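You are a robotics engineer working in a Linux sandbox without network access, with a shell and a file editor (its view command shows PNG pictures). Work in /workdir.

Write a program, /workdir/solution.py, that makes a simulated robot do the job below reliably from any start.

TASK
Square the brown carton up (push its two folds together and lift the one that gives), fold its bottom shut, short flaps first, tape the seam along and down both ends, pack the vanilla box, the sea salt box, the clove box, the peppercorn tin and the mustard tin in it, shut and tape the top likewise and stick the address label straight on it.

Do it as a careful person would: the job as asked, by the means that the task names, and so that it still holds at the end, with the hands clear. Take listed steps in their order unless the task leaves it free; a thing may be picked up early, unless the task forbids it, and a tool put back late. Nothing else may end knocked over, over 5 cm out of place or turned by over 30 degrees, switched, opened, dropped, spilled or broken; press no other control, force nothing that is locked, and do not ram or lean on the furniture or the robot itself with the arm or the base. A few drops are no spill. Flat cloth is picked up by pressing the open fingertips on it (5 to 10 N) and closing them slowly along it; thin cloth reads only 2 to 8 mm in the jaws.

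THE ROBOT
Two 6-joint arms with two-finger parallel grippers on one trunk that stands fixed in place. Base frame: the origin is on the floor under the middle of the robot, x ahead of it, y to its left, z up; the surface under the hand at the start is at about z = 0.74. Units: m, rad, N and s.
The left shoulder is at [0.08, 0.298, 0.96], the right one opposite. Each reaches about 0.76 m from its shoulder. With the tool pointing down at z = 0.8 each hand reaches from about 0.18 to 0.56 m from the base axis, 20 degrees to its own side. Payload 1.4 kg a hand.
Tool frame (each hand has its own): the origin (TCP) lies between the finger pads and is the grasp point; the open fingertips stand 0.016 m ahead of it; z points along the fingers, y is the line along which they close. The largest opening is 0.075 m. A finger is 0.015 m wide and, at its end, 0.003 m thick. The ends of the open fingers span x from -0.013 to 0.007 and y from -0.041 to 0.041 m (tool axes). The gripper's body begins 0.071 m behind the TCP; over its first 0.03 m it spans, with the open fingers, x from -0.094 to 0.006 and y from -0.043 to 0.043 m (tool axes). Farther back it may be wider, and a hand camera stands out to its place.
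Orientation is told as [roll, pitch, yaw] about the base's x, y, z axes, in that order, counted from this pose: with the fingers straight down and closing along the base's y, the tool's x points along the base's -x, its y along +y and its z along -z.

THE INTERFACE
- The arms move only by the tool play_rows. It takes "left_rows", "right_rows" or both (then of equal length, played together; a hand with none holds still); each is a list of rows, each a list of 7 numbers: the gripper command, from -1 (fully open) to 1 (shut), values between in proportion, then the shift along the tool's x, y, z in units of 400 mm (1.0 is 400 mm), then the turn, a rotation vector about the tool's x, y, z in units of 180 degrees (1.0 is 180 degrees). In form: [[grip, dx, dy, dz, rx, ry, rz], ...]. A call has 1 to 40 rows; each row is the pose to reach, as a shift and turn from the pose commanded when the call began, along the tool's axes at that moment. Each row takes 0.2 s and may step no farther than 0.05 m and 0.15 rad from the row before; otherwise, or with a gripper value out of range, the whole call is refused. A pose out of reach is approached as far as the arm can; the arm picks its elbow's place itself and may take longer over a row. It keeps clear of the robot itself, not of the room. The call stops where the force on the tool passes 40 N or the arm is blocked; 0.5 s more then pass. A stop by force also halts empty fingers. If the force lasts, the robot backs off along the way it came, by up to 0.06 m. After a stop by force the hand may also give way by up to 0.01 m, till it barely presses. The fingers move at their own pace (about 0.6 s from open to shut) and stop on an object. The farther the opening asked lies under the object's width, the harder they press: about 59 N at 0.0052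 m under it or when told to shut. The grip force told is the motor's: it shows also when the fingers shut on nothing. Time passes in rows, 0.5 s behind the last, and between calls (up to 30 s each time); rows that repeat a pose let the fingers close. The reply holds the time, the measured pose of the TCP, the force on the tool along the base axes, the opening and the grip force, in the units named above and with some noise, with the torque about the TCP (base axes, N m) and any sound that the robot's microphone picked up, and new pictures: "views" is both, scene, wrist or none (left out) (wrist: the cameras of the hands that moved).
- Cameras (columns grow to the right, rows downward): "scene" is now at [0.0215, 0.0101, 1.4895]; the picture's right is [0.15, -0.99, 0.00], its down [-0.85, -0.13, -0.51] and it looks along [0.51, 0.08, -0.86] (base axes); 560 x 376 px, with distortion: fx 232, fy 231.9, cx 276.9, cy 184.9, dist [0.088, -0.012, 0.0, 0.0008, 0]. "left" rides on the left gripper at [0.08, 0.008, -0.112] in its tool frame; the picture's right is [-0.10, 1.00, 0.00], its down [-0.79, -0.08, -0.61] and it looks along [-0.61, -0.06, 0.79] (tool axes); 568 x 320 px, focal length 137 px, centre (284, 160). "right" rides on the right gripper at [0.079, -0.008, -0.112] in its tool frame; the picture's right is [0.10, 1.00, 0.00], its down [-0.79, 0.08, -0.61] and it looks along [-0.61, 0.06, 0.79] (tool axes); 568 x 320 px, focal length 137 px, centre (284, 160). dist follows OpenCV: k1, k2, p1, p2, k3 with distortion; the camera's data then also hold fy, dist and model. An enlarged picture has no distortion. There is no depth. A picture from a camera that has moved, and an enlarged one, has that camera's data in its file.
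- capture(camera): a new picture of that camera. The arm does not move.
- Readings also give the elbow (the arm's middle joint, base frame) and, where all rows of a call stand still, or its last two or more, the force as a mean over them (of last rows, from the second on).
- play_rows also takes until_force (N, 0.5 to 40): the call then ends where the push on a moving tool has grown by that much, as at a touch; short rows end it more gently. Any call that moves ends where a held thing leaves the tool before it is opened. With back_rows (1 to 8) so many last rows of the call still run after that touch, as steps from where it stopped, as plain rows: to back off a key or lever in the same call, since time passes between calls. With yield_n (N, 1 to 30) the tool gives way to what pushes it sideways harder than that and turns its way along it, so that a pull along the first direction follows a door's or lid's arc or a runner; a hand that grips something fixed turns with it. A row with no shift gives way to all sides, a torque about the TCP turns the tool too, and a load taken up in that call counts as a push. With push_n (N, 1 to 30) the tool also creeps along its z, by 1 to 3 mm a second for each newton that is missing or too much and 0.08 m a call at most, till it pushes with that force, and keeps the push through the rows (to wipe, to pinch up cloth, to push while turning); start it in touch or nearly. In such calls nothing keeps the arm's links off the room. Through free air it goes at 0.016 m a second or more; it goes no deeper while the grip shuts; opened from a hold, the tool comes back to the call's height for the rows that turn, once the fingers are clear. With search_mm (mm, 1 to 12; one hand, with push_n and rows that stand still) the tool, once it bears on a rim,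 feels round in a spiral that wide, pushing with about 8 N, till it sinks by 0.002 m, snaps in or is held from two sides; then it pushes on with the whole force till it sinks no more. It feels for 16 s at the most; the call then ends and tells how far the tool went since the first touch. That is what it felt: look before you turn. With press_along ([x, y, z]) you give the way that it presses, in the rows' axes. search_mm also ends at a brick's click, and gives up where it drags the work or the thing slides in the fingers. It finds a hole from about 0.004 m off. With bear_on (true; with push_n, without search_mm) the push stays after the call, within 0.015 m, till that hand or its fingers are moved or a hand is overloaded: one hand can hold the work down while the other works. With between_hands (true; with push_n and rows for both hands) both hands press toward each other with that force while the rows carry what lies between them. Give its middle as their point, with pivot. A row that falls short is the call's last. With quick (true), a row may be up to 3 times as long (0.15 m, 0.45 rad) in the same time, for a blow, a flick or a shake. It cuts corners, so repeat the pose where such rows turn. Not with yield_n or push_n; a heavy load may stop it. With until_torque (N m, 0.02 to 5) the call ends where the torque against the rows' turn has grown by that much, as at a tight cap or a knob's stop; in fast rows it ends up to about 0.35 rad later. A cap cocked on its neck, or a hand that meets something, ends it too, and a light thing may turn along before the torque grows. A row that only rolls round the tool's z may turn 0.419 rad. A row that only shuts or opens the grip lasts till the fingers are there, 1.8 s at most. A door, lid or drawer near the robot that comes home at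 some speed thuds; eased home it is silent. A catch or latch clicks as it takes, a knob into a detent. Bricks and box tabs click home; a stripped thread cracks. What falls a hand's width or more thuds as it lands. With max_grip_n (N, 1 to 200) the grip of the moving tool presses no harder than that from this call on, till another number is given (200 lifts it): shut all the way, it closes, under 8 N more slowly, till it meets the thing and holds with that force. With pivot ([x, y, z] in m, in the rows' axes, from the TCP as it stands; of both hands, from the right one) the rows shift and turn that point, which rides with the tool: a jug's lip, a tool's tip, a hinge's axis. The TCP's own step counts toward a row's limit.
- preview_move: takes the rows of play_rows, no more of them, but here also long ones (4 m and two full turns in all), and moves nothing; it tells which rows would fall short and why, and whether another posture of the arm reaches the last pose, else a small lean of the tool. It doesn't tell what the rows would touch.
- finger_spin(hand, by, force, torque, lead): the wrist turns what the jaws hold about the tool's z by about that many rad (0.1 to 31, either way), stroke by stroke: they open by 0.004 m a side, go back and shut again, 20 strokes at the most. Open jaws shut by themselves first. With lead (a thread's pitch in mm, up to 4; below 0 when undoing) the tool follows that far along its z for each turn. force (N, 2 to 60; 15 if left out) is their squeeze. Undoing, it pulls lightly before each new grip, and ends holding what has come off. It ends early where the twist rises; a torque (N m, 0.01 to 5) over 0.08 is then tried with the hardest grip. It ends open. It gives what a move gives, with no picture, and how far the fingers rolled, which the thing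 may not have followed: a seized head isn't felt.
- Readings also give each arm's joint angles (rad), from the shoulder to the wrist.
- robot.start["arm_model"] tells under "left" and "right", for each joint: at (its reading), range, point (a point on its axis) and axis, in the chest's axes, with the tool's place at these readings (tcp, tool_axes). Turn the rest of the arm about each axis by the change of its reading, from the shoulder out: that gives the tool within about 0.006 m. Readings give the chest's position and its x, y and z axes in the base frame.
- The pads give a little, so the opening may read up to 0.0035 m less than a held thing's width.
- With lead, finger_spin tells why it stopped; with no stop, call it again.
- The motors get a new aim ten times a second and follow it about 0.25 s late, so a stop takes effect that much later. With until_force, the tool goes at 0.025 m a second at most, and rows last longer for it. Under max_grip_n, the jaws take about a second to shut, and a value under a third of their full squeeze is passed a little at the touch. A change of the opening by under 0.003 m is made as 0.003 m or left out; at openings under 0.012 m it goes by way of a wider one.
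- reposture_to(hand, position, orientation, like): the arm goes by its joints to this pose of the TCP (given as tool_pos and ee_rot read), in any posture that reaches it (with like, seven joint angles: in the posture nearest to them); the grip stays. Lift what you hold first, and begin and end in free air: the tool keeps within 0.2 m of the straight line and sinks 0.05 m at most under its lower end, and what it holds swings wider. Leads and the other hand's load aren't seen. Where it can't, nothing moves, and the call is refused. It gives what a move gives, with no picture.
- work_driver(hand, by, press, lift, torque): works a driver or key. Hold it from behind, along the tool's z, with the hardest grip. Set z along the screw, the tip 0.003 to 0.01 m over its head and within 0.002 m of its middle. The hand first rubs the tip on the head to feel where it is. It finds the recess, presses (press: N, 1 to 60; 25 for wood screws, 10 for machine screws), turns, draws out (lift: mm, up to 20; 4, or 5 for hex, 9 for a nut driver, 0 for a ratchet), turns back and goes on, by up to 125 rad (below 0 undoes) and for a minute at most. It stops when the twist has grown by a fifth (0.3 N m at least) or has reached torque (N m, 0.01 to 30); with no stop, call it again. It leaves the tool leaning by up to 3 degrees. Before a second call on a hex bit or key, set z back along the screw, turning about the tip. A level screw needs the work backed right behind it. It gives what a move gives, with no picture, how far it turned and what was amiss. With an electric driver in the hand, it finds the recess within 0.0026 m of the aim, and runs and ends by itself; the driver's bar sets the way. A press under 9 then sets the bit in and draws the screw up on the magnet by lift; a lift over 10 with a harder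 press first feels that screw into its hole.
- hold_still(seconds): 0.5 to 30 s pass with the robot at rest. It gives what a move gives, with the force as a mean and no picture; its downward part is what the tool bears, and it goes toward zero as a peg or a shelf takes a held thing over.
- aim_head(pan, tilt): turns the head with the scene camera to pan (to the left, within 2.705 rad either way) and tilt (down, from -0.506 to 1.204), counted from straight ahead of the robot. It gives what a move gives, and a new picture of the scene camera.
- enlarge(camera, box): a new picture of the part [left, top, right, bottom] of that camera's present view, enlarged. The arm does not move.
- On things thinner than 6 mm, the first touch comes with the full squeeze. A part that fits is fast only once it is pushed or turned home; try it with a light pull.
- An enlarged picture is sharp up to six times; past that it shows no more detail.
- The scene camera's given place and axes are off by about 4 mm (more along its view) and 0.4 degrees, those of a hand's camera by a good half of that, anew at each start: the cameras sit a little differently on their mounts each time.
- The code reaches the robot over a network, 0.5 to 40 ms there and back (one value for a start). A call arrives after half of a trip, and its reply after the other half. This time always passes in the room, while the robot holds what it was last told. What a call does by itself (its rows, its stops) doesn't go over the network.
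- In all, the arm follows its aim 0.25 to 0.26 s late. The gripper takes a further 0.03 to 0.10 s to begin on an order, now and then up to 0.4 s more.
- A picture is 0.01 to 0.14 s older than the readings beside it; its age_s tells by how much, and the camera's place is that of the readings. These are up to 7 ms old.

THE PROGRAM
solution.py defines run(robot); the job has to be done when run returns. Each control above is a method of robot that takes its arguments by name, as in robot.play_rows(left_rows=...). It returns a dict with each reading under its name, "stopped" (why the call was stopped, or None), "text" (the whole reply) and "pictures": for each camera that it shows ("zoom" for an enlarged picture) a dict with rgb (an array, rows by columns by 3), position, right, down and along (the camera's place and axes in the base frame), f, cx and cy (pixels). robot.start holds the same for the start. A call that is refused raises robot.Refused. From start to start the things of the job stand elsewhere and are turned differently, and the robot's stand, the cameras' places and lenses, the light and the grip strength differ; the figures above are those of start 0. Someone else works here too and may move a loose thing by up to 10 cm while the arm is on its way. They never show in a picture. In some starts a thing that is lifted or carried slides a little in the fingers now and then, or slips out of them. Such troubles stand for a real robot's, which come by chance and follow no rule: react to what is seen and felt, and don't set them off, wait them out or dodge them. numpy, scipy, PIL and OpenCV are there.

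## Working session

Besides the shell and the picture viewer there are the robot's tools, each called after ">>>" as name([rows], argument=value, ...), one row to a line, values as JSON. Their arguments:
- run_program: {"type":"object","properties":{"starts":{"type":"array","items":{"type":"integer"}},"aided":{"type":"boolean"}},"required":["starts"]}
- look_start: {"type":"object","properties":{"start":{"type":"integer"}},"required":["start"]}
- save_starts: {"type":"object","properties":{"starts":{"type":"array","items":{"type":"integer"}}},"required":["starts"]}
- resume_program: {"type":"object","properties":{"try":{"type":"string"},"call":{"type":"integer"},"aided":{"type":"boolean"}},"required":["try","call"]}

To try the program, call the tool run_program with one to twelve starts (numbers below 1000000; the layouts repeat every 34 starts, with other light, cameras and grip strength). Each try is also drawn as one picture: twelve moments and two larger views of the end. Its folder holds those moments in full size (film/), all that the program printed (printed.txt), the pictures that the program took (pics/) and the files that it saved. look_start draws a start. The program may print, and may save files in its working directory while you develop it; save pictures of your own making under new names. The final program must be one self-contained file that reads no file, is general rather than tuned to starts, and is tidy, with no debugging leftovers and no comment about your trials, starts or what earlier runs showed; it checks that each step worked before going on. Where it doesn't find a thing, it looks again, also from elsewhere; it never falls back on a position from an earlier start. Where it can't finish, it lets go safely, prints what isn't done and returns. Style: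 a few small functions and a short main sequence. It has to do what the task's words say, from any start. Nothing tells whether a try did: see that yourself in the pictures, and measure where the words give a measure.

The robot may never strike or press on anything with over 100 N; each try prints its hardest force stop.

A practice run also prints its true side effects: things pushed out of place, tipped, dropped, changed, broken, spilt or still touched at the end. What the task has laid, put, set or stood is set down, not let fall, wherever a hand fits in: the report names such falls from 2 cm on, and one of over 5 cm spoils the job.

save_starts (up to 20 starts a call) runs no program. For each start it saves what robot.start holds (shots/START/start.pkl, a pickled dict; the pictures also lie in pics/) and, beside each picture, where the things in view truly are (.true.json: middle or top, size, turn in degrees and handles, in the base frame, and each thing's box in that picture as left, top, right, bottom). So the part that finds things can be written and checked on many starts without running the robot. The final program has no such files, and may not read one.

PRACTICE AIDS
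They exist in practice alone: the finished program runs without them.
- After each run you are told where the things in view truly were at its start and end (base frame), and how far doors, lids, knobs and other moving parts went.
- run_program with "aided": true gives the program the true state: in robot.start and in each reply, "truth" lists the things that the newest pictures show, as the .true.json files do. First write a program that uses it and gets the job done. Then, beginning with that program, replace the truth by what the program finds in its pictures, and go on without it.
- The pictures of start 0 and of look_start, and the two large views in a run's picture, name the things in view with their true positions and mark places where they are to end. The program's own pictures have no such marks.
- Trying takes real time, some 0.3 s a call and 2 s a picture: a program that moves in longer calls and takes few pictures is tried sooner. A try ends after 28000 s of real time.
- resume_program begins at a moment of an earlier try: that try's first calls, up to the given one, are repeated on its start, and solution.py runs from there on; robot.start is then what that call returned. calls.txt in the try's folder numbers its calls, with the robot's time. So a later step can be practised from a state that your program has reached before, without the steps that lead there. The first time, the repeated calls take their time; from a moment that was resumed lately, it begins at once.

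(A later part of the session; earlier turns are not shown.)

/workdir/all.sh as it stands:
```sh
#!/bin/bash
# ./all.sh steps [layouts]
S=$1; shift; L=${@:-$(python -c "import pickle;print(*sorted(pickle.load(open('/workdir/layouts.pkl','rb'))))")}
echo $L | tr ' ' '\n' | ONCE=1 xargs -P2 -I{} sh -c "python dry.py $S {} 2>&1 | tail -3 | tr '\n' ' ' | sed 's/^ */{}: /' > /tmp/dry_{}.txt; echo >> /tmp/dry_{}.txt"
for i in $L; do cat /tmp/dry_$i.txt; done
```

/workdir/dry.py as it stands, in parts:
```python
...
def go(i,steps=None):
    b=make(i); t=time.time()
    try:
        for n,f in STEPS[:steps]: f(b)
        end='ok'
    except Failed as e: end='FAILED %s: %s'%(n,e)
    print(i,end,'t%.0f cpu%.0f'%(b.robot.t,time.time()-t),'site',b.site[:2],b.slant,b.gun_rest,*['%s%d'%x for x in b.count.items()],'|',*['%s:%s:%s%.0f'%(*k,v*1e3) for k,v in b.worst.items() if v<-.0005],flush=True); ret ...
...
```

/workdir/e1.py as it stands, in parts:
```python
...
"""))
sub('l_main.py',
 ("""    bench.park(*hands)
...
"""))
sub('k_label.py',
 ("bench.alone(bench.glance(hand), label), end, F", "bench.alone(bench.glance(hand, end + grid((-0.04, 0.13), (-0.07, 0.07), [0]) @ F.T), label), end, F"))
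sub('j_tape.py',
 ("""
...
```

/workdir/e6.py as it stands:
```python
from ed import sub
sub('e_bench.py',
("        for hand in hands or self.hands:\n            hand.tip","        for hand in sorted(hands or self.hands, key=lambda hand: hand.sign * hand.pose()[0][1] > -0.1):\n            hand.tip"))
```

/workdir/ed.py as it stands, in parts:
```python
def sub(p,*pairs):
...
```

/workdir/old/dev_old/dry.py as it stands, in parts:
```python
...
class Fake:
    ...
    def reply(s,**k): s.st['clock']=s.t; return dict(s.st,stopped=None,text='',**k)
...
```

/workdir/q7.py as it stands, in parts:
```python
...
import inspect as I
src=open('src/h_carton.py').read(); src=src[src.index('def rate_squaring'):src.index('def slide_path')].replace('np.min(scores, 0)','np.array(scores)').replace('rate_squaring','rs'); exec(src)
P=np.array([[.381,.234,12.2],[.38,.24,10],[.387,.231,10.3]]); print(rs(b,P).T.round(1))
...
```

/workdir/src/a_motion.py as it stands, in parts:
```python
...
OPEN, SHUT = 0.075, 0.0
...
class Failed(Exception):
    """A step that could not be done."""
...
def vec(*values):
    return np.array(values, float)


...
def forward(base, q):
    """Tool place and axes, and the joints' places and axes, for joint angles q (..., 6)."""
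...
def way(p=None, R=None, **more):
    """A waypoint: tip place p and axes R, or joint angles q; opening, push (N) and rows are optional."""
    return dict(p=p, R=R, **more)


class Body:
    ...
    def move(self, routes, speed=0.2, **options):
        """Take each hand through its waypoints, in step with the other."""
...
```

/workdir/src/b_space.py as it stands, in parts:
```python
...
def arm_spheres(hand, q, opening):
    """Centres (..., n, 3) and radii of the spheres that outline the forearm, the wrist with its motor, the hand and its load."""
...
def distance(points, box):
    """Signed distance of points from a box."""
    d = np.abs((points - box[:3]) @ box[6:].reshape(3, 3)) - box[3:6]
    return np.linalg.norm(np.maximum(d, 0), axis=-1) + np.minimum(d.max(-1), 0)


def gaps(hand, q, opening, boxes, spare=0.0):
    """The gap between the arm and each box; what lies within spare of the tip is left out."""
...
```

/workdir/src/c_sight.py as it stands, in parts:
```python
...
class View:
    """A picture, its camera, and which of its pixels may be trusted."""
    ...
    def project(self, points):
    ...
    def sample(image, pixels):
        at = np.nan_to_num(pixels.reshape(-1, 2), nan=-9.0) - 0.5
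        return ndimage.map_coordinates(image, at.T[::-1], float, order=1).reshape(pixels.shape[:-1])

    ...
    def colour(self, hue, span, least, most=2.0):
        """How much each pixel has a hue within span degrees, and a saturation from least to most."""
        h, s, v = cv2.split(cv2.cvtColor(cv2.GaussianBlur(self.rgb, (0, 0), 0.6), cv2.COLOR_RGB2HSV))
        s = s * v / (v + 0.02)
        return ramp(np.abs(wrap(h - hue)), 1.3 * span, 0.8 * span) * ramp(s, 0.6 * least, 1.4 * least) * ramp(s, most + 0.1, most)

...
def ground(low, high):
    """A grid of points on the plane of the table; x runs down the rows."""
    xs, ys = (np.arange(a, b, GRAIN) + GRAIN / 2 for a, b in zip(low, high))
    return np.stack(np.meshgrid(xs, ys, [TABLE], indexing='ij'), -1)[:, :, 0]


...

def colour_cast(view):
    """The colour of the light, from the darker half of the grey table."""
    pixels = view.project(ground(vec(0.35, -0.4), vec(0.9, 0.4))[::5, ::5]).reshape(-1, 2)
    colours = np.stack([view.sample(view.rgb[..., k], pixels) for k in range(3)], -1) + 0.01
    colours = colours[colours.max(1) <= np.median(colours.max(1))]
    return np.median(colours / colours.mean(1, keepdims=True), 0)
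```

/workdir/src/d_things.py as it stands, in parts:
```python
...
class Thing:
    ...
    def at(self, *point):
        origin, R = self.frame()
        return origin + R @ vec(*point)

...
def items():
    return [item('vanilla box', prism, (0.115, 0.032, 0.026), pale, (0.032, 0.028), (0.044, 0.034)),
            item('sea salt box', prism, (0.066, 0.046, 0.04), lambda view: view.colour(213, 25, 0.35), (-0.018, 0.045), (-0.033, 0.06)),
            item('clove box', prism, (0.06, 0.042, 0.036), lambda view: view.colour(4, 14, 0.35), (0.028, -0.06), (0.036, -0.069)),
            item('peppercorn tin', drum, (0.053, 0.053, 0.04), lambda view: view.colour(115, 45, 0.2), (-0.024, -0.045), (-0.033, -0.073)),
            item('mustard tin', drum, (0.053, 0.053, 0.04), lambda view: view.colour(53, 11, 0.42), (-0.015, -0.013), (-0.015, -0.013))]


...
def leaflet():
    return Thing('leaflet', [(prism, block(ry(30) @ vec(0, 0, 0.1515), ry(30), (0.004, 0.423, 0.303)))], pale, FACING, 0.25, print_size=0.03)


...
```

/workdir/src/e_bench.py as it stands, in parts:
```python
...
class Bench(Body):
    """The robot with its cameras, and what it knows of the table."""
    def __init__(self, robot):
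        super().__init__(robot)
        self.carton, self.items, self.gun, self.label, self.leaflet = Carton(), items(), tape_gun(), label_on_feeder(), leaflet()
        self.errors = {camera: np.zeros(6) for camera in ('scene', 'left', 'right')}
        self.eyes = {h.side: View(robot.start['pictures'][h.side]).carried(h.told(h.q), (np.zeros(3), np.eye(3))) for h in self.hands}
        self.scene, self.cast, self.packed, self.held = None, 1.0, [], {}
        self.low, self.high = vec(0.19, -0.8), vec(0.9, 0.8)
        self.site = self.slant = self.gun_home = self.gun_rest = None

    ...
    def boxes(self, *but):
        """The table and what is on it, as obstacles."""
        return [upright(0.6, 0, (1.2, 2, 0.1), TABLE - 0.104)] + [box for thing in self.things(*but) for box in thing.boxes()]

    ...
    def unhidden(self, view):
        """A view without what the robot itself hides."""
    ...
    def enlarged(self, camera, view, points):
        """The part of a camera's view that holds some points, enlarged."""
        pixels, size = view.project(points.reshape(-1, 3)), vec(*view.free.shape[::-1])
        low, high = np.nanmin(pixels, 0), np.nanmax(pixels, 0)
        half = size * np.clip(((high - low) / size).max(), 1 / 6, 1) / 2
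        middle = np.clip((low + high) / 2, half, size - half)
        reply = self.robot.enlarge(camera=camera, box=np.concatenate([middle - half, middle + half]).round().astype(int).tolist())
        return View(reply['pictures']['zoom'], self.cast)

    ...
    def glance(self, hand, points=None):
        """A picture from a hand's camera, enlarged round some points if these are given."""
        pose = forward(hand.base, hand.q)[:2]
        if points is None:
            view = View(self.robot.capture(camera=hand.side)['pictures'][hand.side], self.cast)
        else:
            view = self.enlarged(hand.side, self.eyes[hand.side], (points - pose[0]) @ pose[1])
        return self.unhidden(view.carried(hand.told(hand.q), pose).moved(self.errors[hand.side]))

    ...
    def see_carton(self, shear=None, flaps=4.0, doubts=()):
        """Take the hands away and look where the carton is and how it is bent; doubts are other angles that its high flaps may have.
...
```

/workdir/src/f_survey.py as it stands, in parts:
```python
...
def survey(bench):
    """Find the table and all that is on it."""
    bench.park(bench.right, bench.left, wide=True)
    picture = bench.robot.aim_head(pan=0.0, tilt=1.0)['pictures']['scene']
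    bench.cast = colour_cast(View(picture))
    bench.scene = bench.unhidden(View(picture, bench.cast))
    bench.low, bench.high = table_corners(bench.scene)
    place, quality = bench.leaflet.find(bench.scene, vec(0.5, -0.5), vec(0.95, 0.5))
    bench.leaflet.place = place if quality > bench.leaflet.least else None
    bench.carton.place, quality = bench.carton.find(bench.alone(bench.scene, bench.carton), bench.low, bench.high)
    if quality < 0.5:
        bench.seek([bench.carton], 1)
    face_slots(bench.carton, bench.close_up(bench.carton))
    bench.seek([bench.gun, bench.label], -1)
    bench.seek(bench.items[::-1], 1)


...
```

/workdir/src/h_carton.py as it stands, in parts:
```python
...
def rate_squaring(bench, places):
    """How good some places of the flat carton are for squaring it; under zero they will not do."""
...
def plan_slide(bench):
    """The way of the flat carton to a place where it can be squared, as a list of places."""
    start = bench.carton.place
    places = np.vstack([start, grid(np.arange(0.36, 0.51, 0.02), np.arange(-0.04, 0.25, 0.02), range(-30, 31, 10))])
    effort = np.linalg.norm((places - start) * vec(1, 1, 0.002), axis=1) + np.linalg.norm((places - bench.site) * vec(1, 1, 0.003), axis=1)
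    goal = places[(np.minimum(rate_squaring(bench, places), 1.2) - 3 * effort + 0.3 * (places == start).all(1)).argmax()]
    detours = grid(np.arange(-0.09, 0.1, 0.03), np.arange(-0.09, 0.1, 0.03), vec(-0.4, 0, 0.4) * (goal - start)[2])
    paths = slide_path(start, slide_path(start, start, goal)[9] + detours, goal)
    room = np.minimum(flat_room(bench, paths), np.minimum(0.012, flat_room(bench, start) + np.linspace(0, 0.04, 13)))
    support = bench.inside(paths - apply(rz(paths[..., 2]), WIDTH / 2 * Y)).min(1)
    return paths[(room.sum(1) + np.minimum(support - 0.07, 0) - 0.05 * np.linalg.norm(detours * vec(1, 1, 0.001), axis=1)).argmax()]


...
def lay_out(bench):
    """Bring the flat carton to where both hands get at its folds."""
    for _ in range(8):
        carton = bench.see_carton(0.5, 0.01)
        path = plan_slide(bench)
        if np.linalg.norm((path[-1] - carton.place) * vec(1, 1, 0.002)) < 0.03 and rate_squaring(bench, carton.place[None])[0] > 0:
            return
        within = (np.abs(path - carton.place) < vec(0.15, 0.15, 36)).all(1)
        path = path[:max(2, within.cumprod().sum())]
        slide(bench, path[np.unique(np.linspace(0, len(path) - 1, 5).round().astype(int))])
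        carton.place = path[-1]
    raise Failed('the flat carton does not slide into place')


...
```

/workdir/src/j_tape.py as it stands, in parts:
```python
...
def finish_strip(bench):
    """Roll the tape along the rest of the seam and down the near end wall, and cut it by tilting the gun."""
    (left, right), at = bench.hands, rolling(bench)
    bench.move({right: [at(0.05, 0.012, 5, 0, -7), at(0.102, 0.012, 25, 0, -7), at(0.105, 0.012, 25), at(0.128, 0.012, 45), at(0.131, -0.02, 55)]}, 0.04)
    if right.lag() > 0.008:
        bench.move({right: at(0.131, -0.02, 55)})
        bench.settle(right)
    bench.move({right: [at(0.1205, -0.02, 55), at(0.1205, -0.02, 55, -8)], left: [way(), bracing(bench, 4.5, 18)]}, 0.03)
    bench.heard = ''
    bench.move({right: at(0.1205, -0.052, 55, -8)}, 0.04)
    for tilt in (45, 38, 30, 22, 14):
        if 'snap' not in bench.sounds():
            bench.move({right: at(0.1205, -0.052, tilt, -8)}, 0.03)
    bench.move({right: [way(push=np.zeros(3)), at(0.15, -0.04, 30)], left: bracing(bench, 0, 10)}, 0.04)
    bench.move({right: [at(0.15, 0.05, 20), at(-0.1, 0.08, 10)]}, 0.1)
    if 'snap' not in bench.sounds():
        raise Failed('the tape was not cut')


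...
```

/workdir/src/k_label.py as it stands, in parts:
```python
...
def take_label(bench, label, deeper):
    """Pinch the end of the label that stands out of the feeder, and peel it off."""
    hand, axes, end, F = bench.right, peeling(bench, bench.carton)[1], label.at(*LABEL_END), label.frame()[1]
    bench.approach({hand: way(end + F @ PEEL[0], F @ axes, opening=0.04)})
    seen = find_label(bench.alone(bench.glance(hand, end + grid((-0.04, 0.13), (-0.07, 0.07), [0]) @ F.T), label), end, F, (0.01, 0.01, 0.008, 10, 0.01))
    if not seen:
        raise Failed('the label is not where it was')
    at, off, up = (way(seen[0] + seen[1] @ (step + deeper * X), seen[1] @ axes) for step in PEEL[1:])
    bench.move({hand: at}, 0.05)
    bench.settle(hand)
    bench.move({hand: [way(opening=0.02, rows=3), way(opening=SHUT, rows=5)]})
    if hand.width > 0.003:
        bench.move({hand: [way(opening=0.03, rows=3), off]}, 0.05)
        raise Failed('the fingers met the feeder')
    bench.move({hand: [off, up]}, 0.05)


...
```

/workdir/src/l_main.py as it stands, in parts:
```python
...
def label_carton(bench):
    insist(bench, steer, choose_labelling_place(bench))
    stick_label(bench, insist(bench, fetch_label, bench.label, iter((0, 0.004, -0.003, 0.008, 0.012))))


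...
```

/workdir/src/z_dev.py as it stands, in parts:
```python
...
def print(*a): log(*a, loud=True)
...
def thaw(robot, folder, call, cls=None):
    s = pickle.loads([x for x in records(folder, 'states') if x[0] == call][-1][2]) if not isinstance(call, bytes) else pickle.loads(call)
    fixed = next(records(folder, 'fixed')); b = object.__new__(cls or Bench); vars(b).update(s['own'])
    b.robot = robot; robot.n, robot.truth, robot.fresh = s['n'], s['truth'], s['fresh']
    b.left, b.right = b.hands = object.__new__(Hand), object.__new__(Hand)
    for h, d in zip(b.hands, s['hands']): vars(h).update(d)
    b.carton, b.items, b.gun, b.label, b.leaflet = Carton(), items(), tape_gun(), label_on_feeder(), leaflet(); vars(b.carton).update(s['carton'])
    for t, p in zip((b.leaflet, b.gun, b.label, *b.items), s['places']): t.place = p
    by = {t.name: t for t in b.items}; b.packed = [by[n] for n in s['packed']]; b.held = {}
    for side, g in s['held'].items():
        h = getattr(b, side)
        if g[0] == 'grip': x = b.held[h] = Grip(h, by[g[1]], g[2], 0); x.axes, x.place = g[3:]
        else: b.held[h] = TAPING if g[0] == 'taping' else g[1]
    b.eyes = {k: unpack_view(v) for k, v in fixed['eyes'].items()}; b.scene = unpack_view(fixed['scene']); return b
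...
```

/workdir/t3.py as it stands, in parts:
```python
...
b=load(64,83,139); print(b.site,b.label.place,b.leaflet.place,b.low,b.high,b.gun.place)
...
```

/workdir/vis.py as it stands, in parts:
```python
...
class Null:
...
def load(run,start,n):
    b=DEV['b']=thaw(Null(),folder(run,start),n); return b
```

```bash
cd /workdir && grep -n -A22 "fetch_label" runs/066_start70/log.txt | head -40 | cut -c1-230; n=$(grep -m1 "take_label" runs/066_start70/log.txt | grep -o "#[0-9]*" | tr -d '#'); awk -v n=$n '{k=substr($1,2)+0; if(k>n && k<n+9) print}' runs/066_start70/moves.txt | cut -c1-170; for s in 82 83 84 88 95 93 105 75 96; do grep -h "find_label" runs/066_start$s/log.txt | head -1 | cut -c1-220; done; grep -h "find_label" runs/064_*/log.txt | wc -l
```

```text
303: #502 1227s fetch_label address label .
304-  #502 1227s take_label address label 0
305-   #505 1232s find_label (array([11.985, -1.609, -5.063]), array([-0.   ,  0.   ,  0.067]), array([ 0.69 , -0.308,  0.81 ])) ([0.683, -0.312, 0.815], -75.0, 0)
306-   #508 1236s STOP stopped in row 4 (right hand): the force on the tool passed its limit at 40 N (the readings are from after the stop); the commanded pose is now the me
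307-   #508 1236s FAILED take_label stopped in row 4 (right hand): the force on the tool passed its limit at 40 N (the readings are from after the stop); the commanded pose is now the measured one
308-   #508 1236s end take_label TRUE[ 0.486 -0.007  0.792] y80.6 up+z tilt0 sh91.8 bot ?,?,90,90 top ?,?,90,90
309:  #508 1236s FAILED fetch_label stopped in row 4 (right hand): the force on the tool passed its limit at 40 N (the readings are from after the stop); the commanded pose is now the measured one
310:  #508 1236s end fetch_label TRUE[ 0.486 -0.007  0.792] y80.6 up+z tilt0 sh91.8 bot ?,?,90,90 top ?,?,90,90
311- #508 1236s Trying again: stopped in row 4 (right hand): the force on the tool passed its limit at 40 N (the readings are from after the stop); the commanded pose is now the measured one
312- #508 1236s let_go False
313-  #513 1243s end let_go TRUE[ 0.486 -0.007  0.792] y80.8 up+z tilt0 sh91.8 bot ?,90,90,? top 90,90,90,90
314- #524 1260s Trying again: cannot find the address label
315- #524 1260s let_go False
316-  #529 1268s end let_go TRUE[ 0.486 -0.007  0.792] y80.8 up+z tilt0 sh91.8 bot 90,90,90,? top 90,90,90,?
317- #540 1284s Trying again: cannot find the address label
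318- #540 1284s let_go False
319-  #545 1292s end let_go TRUE[ 0.486 -0.007  0.792] y80.8 up+z tilt0 sh91.8 bot 90,90,90,? top 90,90,90,?
320- #556 1309s Trying again: cannot find the address label
321- #556 1309s let_go False
322-  #561 1317s end let_go TRUE[ 0.486 -0.007  0.792] y80.8 up+z tilt0 sh91.8 bot 90,90,90,? top 90,90,90,?
323- #572 1334s FAILED label_carton cannot find the address label
324- #572 1334s end label_carton 
325-#572 1334s Stopped: cannot find the address label. Not done: sticking the label on.
326-#572 1334s let_go
327- #577 1343s end let_go TRUE[ 0.486 -0.007  0.792] y80.8 up+z tilt0 sh91.8 bot 90,90,90,? top 90,90,90,?
328-#577 1343s END cpu 128 TRUE[ 0.486 -0.007  0.792] y80.8 up+z tilt0 sh91.8 bot 90,90,90,? top 90,90,90,?
#503 1231s 14 rows L[0.318 0.314 1.049] e[-2  4  9] w0 R[ 0.595 -0.331  0.82 ] e[0 0 0] w40 F[2 0 0] F[0 0 3] TRUE[ 0.486 -0.007  0.792] y80.6 up+z tilt0 sh91.8 bot ?,?,9
#504 1232s 2 rows L[0.318 0.314 1.05 ] e[-2  4 10] w0 R[ 0.595 -0.331  0.82 ] e[0 0 0] w40 F[ 1 -1  1] F[ 0 -1  0] TRUE[ 0.486 -0.007  0.792] y80.6 up+z tilt0 sh91.8 bot 
#506 1234s 6 rows L[0.318 0.314 1.05 ] e[-2  4 10] w0 R[ 0.643 -0.319  0.81 ] e[-1  1  1] w40 F[1 0 2] F[-2  0  2] TRUE[ 0.486 -0.007  0.792] y80.6 up+z tilt0 sh91.8 bot 
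#507 1234s 2 rows L[0.318 0.314 1.049] e[-2  4  9] w0 R[ 0.645 -0.319  0.809] e[1 0 0] w40 F[ 1 -1  1] F[-2  0  2] TRUE[ 0.486 -0.007  0.792] y80.6 up+z tilt0 sh91.8 bot 
#509 1237s 1 rows L[0.316 0.319 1.059] e[-2  6  9] w0 R[ 0.65  -0.321  0.825] e[ 0 -1  0] w0 F[-1  0 -2] F[-3  1  0] TRUE[ 0.486 -0.007  0.792] y80.6 up+z tilt0 sh91.8 bo
#510 1238s 1 rows L[0.317 0.331 1.07 ] e[0 6 8] w0 R[ 0.65  -0.321  0.825] e[ 0 -1  0] w0 F[-2 -3 -3] F[-3  1  2] TRUE[ 0.486 -0.007  0.792] y80.6 up+z tilt0 sh91.8 bot ?
   #576 1376s find_label (array([-3.481, -3.167,  1.007]), array([ 0.   , -0.   ,  0.538]), array([ 0.59 , -0.414,  0.816])) ([0.6, -0.414, 0.815], -77.0, 0)
   #528 1283s find_label (array([-5.648,  0.507,  5.312]), array([ 0. , -0. ,  0.2]), array([ 0.534, -0.306,  0.82 ])) ([0.542, -0.308, 0.815], -83.0, 0)
   #531 1290s find_label (array([ 1.07 ,  0.15 , -6.545]), array([ 0.   ,  0.   , -0.456]), array([ 0.6  , -0.271,  0.808])) ([0.609, -0.268, 0.815], -82.0, 0)
   #537 1307s find_label (array([ 1.794, -3.048, -5.193]), array([-0.   , -0.   , -0.285]), array([ 0.63 , -0.302,  0.81 ])) ([0.645, -0.306, 0.815], -102.0, 0)
   #533 1279s find_label (array([ 3.919, -2.811, -3.852]), array([ 0.   ,  0.   , -0.237]), array([ 0.497, -0.422,  0.811])) ([0.5, -0.425, 0.815], -90.0, 0)
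   #553 1320s find_label (array([ 2.743, -0.345, -7.022]), array([ 0.   ,  0.   , -0.251]), array([ 0.607, -0.339,  0.808])) ([0.606, -0.342, 0.815], -89.0, 0)
   #614 1472s find_label (array([-3.451,  2.223, -2.014]), array([-0.   , -0.   , -0.069]), array([ 0.45 , -0.316,  0.813])) ([0.462, -0.317, 0.815], -74.0, 0)
   #529 1274s find_label (array([-3.195, -1.243,  0.023]), array([ 0.   , -0.   ,  0.005]), array([ 0.586, -0.352,  0.815])) ([0.587, -0.355, 0.815], -103.0, 0)
   #590 1405s find_label (array([ 3.816,  1.438, -4.693]), array([ 0.   ,  0.   , -0.382]), array([ 0.586, -0.208,  0.81 ])) ([0.586, -0.212, 0.815], -98.0, 0)
36
```

```bash
cd /workdir && python - <<'E'
from ed import sub
sub('c_sight.py',(('def colour_cast(view):','    colours = colours[colours.max(1) <='),'''def colour_cast(view):
    """The colour of the light as a camera sees it, from the darker half of the grey table."""
    pixels = view.project(ground(vec(0.35, -0.5), vec(0.9, 0.5))[::3, ::3]).reshape(-1, 2)
    colours = np.stack([view.sample(view.rgb[..., k], pixels) for k in range(3)], -1)
    colours = np.vstack([colours[view.sample(view.free, pixels) > 0.99] + 0.01, np.ones(3)])
'''))
E
tail -12 src/c_sight.py; cat ed.py; cat dry.py | head -80
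```

```text
    near = xs[(across > 0.07 + 1.5 * np.median(across)) & (xs < 0.42)].max(initial=0.19)
    sides = ys[(along > 0.07 + 1.5 * np.median(along)) & (np.abs(ys) > 0.4)]
    return vec(near, sides[sides < 0].max(initial=-0.8)), vec(0.9, sides[sides > 0].min(initial=0.8))


def colour_cast(view):
    """The colour of the light as a camera sees it, from the darker half of the grey table."""
    pixels = view.project(ground(vec(0.35, -0.5), vec(0.9, 0.5))[::3, ::3]).reshape(-1, 2)
    colours = np.stack([view.sample(view.rgb[..., k], pixels) for k in range(3)], -1)
    colours = np.vstack([colours[view.sample(view.free, pixels) > 0.99] + 0.01, np.ones(3)])
    colours = colours[colours.max(1) <= np.median(colours.max(1))]
    return np.median(colours / colours.mean(1, keepdims=True), 0)
def sub(p,*pairs):
    p='/workdir/src/'+p; s=open(p).read()
    for a,b in pairs:
        if isinstance(a,tuple):
            i=s.index(a[0]); j=s.index(a[1],i+1) if a[1] else len(s); s=s[:i]+b+s[j:]
        else:
            assert s.count(a)==1,(p,a,s.count(a)); s=s.replace(a,b)
    open(p,'w').write(s)
from vis import *
import vis, collections; _print=vis._print
G=vars(vis); LAY=pickle.load(open('layouts.pkl','rb')); STACK=[]; FRAMES=[]
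class Dry(Bench):
    def play(b, frames, **k):
        if not frames: return
        Q={h:np.array([f[h][2] if h in f else h.goal for f in frames]) for h in b.hands}; name='/'.join(STACK[-1:]); b.robot.t+=.2*len(frames)+.5; b.robot.n+=1
        free=sys._getframe(2).f_code.co_name=='travel'; S={}
        for h in b.hands:
            op=frames[-1][h][4] if h in frames[-1] else h.opening; op=max(op,h.width if h in b.held else 0); S[h]=arm_spheres(h,Q[h],op)
            if h not in frames[0]: continue
            note=lambda k,v:b.worst.__setitem__((name,h.side[0],k),min(v,b.worst.get((name,h.side[0],k),9)))
            note('trunk',gaps(h,Q[h],op,TRUNK).min()-.002)
            mine=b.held.get(h); 
            for t in b.things(*b.packed):
                if t is b.gun and (name in('take_gun','lay_gun') and h is b.right or b.right in b.held and not isinstance(b.held[b.right],Grip)): continue
                if isinstance(mine,Grip) and mine.thing is t or name in('pick','lay') and t is DEV.get('thing'): continue
                if t is b.carton and not free and name not in('pick','lay','take_gun','lay_gun','take_label'): continue
                note(t.name[:5]+'*'*free,gaps(h,Q[h],op,t.boxes()).min()-(.008 if free else .004))
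            note('joint',np.minimum(np.array([f[h][0] for f in frames])-LOW,HIGH-np.array([f[h][0] for f in frames])).min()/10-.0006)
            note('table',gaps(h,Q[h],op,b.boxes()[:1]).min()+.004)
        (c1,r1),(c2,r2)=S.values(); k=(name,'b','arms'); b.worst[k]=min(b.worst.get(k,9),(np.linalg.norm(c1[::2,:,None]-c2[::2,None],axis=-1)-r1[:,None]-r2+.03*(np.arange(len(r2))>=len(r2)-len(b.right.load))).min()-.04)
        FRAMES.append((name,{h.side:Q[h] for h in b.hands},freeze(b)))
        for h in frames[0]:
            h.command,h.heading,h.goal,h.push,h.opening=frames[-1][h]; h.q=h.goal; h.width=h.opening
            if h.opening==0:
                if h in b.held: h.width=b.held[h].width if isinstance(b.held[h],Grip) else .021
                elif name=='pick': h.width=DEV['grip'].width
                elif name=='take_gun': h.width=.021
        b.heard+='heard: rip snap\n'
        h=b.right
        if name=='start_strip' and abs(np.linalg.norm(h.push[:2])-4)<.01:
            p,R=h.pose()
            if p[2]>b.carton.at(0,0,.068)[2]: h.q=h.solve(p+.02*b.carton.frame()[1]@Y,R)[0]
    def settle(b,*hands): b.robot.t+=.9
    def wait(b,s): b.robot.t+=s
    def sight(b,h,t): return True
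    def seek(b,*a): pass
    def glance(b,h,p=None): pass
    def alone(b,v,t): pass
    def see_carton(b,*a,**k):
        b.park()
        if STACK[-1]=='fold_long_flaps' and 'doubts' in k: b.carton.high[[0,2]]=54
        return b.carton
def watch(name):
    f=G[name]
    def g(b,*a,**k):
        STACK.append(name); t=time.time()
        if name in('pick','lay'): DEV['grip']=a[0]; DEV['thing']=a[0].thing
        if name in('shift','slide','spin'): b.count[name]+=1
        try: return f(b,*a,**k)
        finally: STACK.pop(); b.cpu[name]+=time.time()-t
    g.__name__=name; G[name]=g
def _say(*a):
    e=sys.exc_info()[1]; tb=traceback.extract_tb(e.__traceback__) if e else []
    _print('   ',*a,[('%s:%d'%(f.name,f.lineno)) for f in tb if f.name not in('g','insist')][-4:])
    if os.environ.get('ONCE') and 'caught' not in str(a): raise SystemExit
G['print']=_say
G['keep']=lambda *a:None; G['log']=lambda *a,loud=False: loud and _print('   ',STACK,*a); G['in_fingers']=lambda b,g:g; G['survey']=lambda b:b.park(wide=True)
def _cal(b,c): pass
G['find_label']=lambda v,e,a,s:(e,a); G['label_in_scene']=lambda b,e,a,s:(e,a)
G['see_hold']=lambda *a:True; G['JAM']=int(os.environ.get('JAM',0)); G['calibrate']=_cal; G['taped']=lambda b:True
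for n in TRACED:
    if n in G: watch(n)
STEPS[:]=[(n,G[f.__name__]) for n,f in STEPS]
def make(i):
    r=Null(); r.start=pickle.load(open('shots/%d/start.pkl'%i,'rb')); b=DEV['b']=Dry(r); d=LAY[i]; b.low,b.high,b.carton.place=d['low'],d['high'],d['carton']
    for t,p in zip((b.leaflet,b.gun,b.label,*b.items),d['places']): t.place=p
    b.worst={}; b.count=collections.Counter(); b.cpu=collections.Counter(); FRAMES.clear(); return b
def go(i,steps=None):
    b=make(i); t=time.time()
    try:
        for n,f in STEPS[:steps]: f(b)
        end='ok'
    except Failed as e: end='FAILED %s: %s'%(n,e)
    print(i,end,'t%.0f cpu%.0f'%(b.robot.t,time.time()-t),'site',b.site[:2],b.slant,b.gun_rest,*['%s%d'%x for x in b.count.items()],'|',*['%s:%s:%s%.0f'%(*k,v*1e3) for k,v in b.worst.items() if v<-.0005],flush=True); return b
if __name__=='__main__':
    for i in (sys.argv[2:] or sorted(LAY)): go(int(i),int(sys.argv[1]))
```

```bash
cd /workdir && python - <<'E'
from ed import sub
sub('e_bench.py',
("        self.scene, self.cast, self.packed, self.held = None, 1.0, [], {}\n",
 "        self.casts = {camera: colour_cast(self.unhidden(View(picture))) for camera, picture in robot.start['pictures'].items()}\n        self.scene, self.packed, self.held = None, [], {}\n"),
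("return View(reply['pictures']['zoom'], self.cast)","return View(reply['pictures']['zoom'], self.casts[camera])"),
("['pictures'][hand.side], self.cast)","['pictures'][hand.side], self.casts[hand.side])"))
sub('f_survey.py',
("""    bench.cast = colour_cast(View(picture))
    bench.scene = bench.unhidden(View(picture, bench.cast))
""","""    bench.casts['scene'] = colour_cast(bench.unhidden(View(picture)))
    bench.scene = bench.unhidden(View(picture, bench.casts['scene']))
"""))
sub('d_things.py',("view.colour(53, 11, 0.42)","view.colour(51, 11, 0.42)"))
sub('k_label.py',
("(0.01, 0.01, 0.008, 10, 0.01))\n    if not seen:\n        raise Failed('the label is not","(0.01, 0.01, 0.008, 10, 1.5))\n    if not seen:\n        raise Failed('the label is not"),
("""    bench.move({hand: [way(opening=0.02, rows=3), way(opening=SHUT, rows=5)]})
""","""    with contextlib.suppress(Stopped):
        bench.move({hand: [way(opening=0.02, rows=3), way(opening=SHUT, rows=5)]})
"""),
("""    bench.move({hand: [off, up]}, 0.05)
""","""    with contextlib.suppress(Stopped):
        bench.move({hand: [off, up]}, 0.05)
"""))
sub('l_main.py',("iter((0, 0.004, -0.003, 0.008, 0.012))","iter((-0.0015, 0.003, -0.006, 0.007, 0.011))"))
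sub('h_carton.py',("np.arange(-0.04, 0.25, 0.02), range(-30, 31, 10))])","np.arange(-0.04, 0.29, 0.02), range(-30, 31, 10))])"),
("    for _ in range(8):\n        carton = bench.see_carton(0.5, 0.01)","    for attempt in range(8):\n        carton = bench.see_carton(0.5, 0.01)"),
("rate_squaring(bench, carton.place[None])[0] > 0:","rate_squaring(bench, carton.place[None])[0] > -0.25 * attempt:"))
sub('j_tape.py',("at(0.1205, -0.052, 55, -8)}, 0.04)","at(0.1205, -0.052, 55, -8, -1.5)}, 0.04)"),("at(0.1205, -0.052, tilt, -8)}","at(0.1205, -0.052, tilt, -8, -1.5)}"))
sub('z_dev.py',("    b.robot = robot; robot.n","    if 'casts' not in vars(b): b.casts = dict.fromkeys(('scene', 'left', 'right'), b.cast)\n    b.robot = robot; robot.n"))
E
cat > q9.py <<'E'
from vis import *
for d in sorted(glob.glob('shots/*/start.pkl'),key=lambda s:int(s.split('/')[1])):
    r=Null(); r.start=pickle.load(open(d,'rb')); b=Bench(r); n=[]
    for cam,p in r.start['pictures'].items():
        v=b.unhidden(View(p)); px=v.project(ground(vec(0.35, -0.5), vec(0.9, 0.5))[::3, ::3]).reshape(-1, 2); n.append(int((v.sample(v.free,px)>.99).sum()))
    print(d.split('/')[1],*[b.casts[k].round(2) for k in ('scene','left','right')],n)
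E
python q9.py; grep -n "def thaw" -A3 src/z_dev.py | cut -c1-200
```

```text
0 [0.99 1.   1.01] [1.01 0.99 1.01] [1.   0.99 1.  ] [1935, 2128, 2638]
1 [0.96 0.98 1.05] [0.94 1.   1.07] [1.   0.99 1.02] [1708, 2039, 2375]
2 [0.99 1.   1.01] [0.98 1.   1.03] [1.01 1.   1.  ] [2253, 2028, 2783]
3 [1.03 1.   0.97] [1.06 1.   0.94] [1.04 1.   0.96] [2289, 2421, 2816]
4 [1.09 0.99 0.92] [1.04 1.   0.97] [1.08 0.99 0.92] [2070, 2033, 2901]
5 [1.02 1.   0.98] [1.09 0.99 0.92] [1.03 1.   0.97] [3860, 2803, 2778]
6 [1. 1. 1.] [1.03 1.   0.97] [1.   1.01 0.99] [1500, 2052, 2276]
7 [1.13 0.99 0.88] [1.   1.01 1.  ] [1.04 1.02 0.94] [1665, 2356, 1975]
8 [1.05 1.02 0.94] [1.   1.02 0.98] [1.04 1.01 0.96] [1564, 2088, 2475]
9 [0.96 1.   1.04] [0.99 1.   1.01] [0.99 1.01 1.  ] [1727, 2154, 2651]
10 [1.01 1.01 0.98] [1.   1.02 0.98] [1.01 1.   0.99] [3673, 2711, 2817]
11 [0.97 1.   1.03] [0.99 1.02 1.  ] [1.01 1.   0.99] [2646, 2231, 2866]
12 [0.99 1.   1.01] [1.01 0.99 1.  ] [1.   1.   0.99] [3864, 2818, 2835]
13 [0.99 0.98 1.03] [0.94 0.99 1.07] [0.97 0.99 1.04] [2243, 2034, 2828]
14 [1.05 1.01 0.94] [1.07 1.   0.94] [1.09 1.   0.92] [2922, 2389, 2760]
15 [1.01 1.   0.98] [1.09 1.   0.92] [1.06 1.   0.93] [2221, 2021, 2801]
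16 [1.03 0.99 0.98] [1.01 1.   0.99] [1.02 1.   0.98] [3853, 2805, 2705]
17 [0.99 0.99 1.02] [1.02 0.98 1.  ] [0.94 0.99 1.07] [1480, 2025, 2461]
18 [0.99 0.99 1.02] [0.98 0.99 1.03] [0.94 1.   1.06] [3767, 2697, 2601]
19 [1.01 1.   0.99] [1.02 1.01 0.97] [1.04 1.   0.95] [3689, 2719, 2781]
20 [1.02 1.   0.98] [0.99 0.99 1.01] [1.06 0.99 0.94] [2005, 2088, 2585]
21 [0.99 0.99 1.02] [1.03 0.99 0.99] [1.12 0.96 0.92] [1869, 2011, 2727]
22 [1.01 1.   0.98] [1.05 1.   0.94] [1.1 1.  0.9] [2032, 2169, 2640]
23 [1.04 1.01 0.95] [1.02 1.02 0.96] [0.99 1.   1.01] [1598, 2415, 2046]
24 [1.02 0.99 1.  ] [0.99 0.99 1.02] [1.03 0.98 0.99] [1892, 2098, 2436]
25 [1.01 1.01 0.98] [1.05 1.02 0.94] [1.01 1.01 0.98] [2085, 2269, 2720]
26 [1.06 0.99 0.95] [1.08 1.   0.93] [1.08 0.98 0.94] [2834, 2388, 2764]
27 [1.   1.01 0.98] [1.04 1.   0.96] [1.03 1.01 0.97] [3864, 2856, 2933]
28 [1.03 0.99 0.98] [1.03 1.   0.97] [1.03 0.99 0.97] [1884, 2065, 2635]
29 [0.97 0.99 1.04] [1.   0.99 1.01] [1.02 0.99 0.99] [1486, 2033, 2457]
30 [1.   1.01 0.99] [1.09 1.   0.91] [1.03 1.01 0.96] [3105, 2569, 2808]
31 [1.04 0.99 0.97] [1.   0.99 1.02] [1.01 0.99 1.  ] [2131, 2074, 2720]
32 [1.01 1.01 0.98] [1.03 1.   0.97] [1.05 1.01 0.95] [1892, 2107, 2432]
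33 [1.01 0.99 1.  ] [1.07 1.   0.94] [0.98 1.   1.02] [3864, 2796, 2736]
72:def thaw(robot, folder, call, cls=None):
73-    s = pickle.loads([x for x in records(folder, 'states') if x[0] == call][-1][2]) if not isinstance(call, bytes) else pickle.loads(call)
74-    fixed = next(records(folder, 'fixed')); b = object.__new__(cls or Bench); vars(b).update(s['own'])
75-    if 'casts' not in vars(b): b.casts = dict.fromkeys(('scene', 'left', 'right'), b.cast)
```

```bash
cd /workdir && ./all.sh 9 10 24 21 30
```

```text
10: 10 ok t1086 cpu113 site [0.435 0.095] [ 0.485  0.05  62.   ] [ 0.46 -0.4  50.  ] shift6 slide1 spin7 | lay:l:carto-6 lift_to_site:r:addre*-4 lift_to_site:r:addre-7 fold_short_flaps:l:carto*-2 take_label:r:addre-5 
24: 24 ok t1045 cpu80 site [0.45  0.025] [ 0.485  0.01  65.   ] [ 0.52 -0.38 60.  ] shift2 slide1 spin7 | lay:l:carto-7 cover_short_flaps:b:arms-2 take_label:r:addre-5 
21: 21 ok t1089 cpu93 site [0.425 0.   ] [ 0.49  0.   65.  ] [ 0.46 -0.48 40.  ] shift6 slide1 spin7 | lay:l:carto-7 cover_short_flaps:b:arms-2 take_label:r:addre-4 
30: 30 ok t1034 cpu76 site [0.425 0.   ] [ 0.49  0.   65.  ] [ 0.48 -0.54 40.  ] shift4 spin7 | pick:l:trunk-3 lay:l:carto-7 take_gun:r:addre-1 lay_gun:r:addre-1 cover_short_flaps:b:arms-2 take_label:r:addre-4 
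```

```bash
cd /workdir && cat > q10.py <<'E'
from dry import *
b=go(10,5)
print(b.label.place,b.leaflet.place,b.low,b.high)
for k,(name,Q,st) in enumerate(FRAMES):
    if name=='lift_to_site':
        g=gaps(b.right,Q['right'],.05,b.label.boxes()); 
        if g.min()<.008:
            i=g.min(1).argmin(); c,r=arm_spheres(b.right,Q['right'][i],.05); j=(distance(c,b.label.boxes()[1])-r).argmin(); p,R=forward(b.right.base,Q['right'][i])[:2]
            print(k,len(g),i,g.min(0).round(4),'tool',p,'sphere',(c[j]-p)@R,r[j],c[j],pickle.loads(st)['carton']['place'],pickle.loads(st)['carton']['standing'])
E
python q10.py
```

```text
10 ok t755 cpu114 site [0.435 0.095] [ 0.485  0.05  62.   ] [ 0.46 -0.4  50.  ] shift6 slide1 spin4 | lay:l:carto-6 lift_to_site:r:addre*-4 lift_to_site:r:addre-7
[ 0.4   -0.203 -7.   ] [ 0.681  0.115 -8.25 ] [ 0.192 -0.548] [0.9   0.652]
61 11 1 [ 0.006 -0.003] tool [ 0.408 -0.029  0.859] sphere [-0.083 -0.032 -0.082] 0.012 [ 0.408 -0.145  0.824] [0.435 0.095 0.   ] False
62 16 0 [0.009 0.003] tool [ 0.408 -0.049  0.871] sphere [-0.074 -0.046 -0.058] 0.002 [ 0.409 -0.14   0.819] [0.435 0.095 0.   ] False
66 6 2 [0.009 0.002] tool [ 0.409 -0.029  0.861] sphere [-0.083 -0.032 -0.082] 0.012 [ 0.395 -0.145  0.829] [0.435 0.095 0.   ] False
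175 18 17 [0.01  0.004] tool [ 0.408 -0.049  0.872] sphere [-0.074 -0.046 -0.058] 0.002 [ 0.4   -0.14   0.821] [0.435 0.095 0.   ] False
176 6 2 [ 0.007 -0.002] tool [ 0.408 -0.029  0.86 ] sphere [-0.083 -0.032 -0.082] 0.012 [ 0.402 -0.145  0.825] [0.435 0.095 0.   ] False
178 11 8 [ 0.019 -0.003] tool [ 0.478 -0.035  0.825] sphere [-0.083  0.011 -0.082] 0.012 [ 0.49  -0.151  0.824] [0.435 0.095 0.   ] True
179 23 0 [0.02  0.004] tool [ 0.478 -0.048  0.833] sphere [-0.083  0.032 -0.082] 0.012 [ 0.507 -0.164  0.82 ] [0.435 0.095 0.   ] True
```

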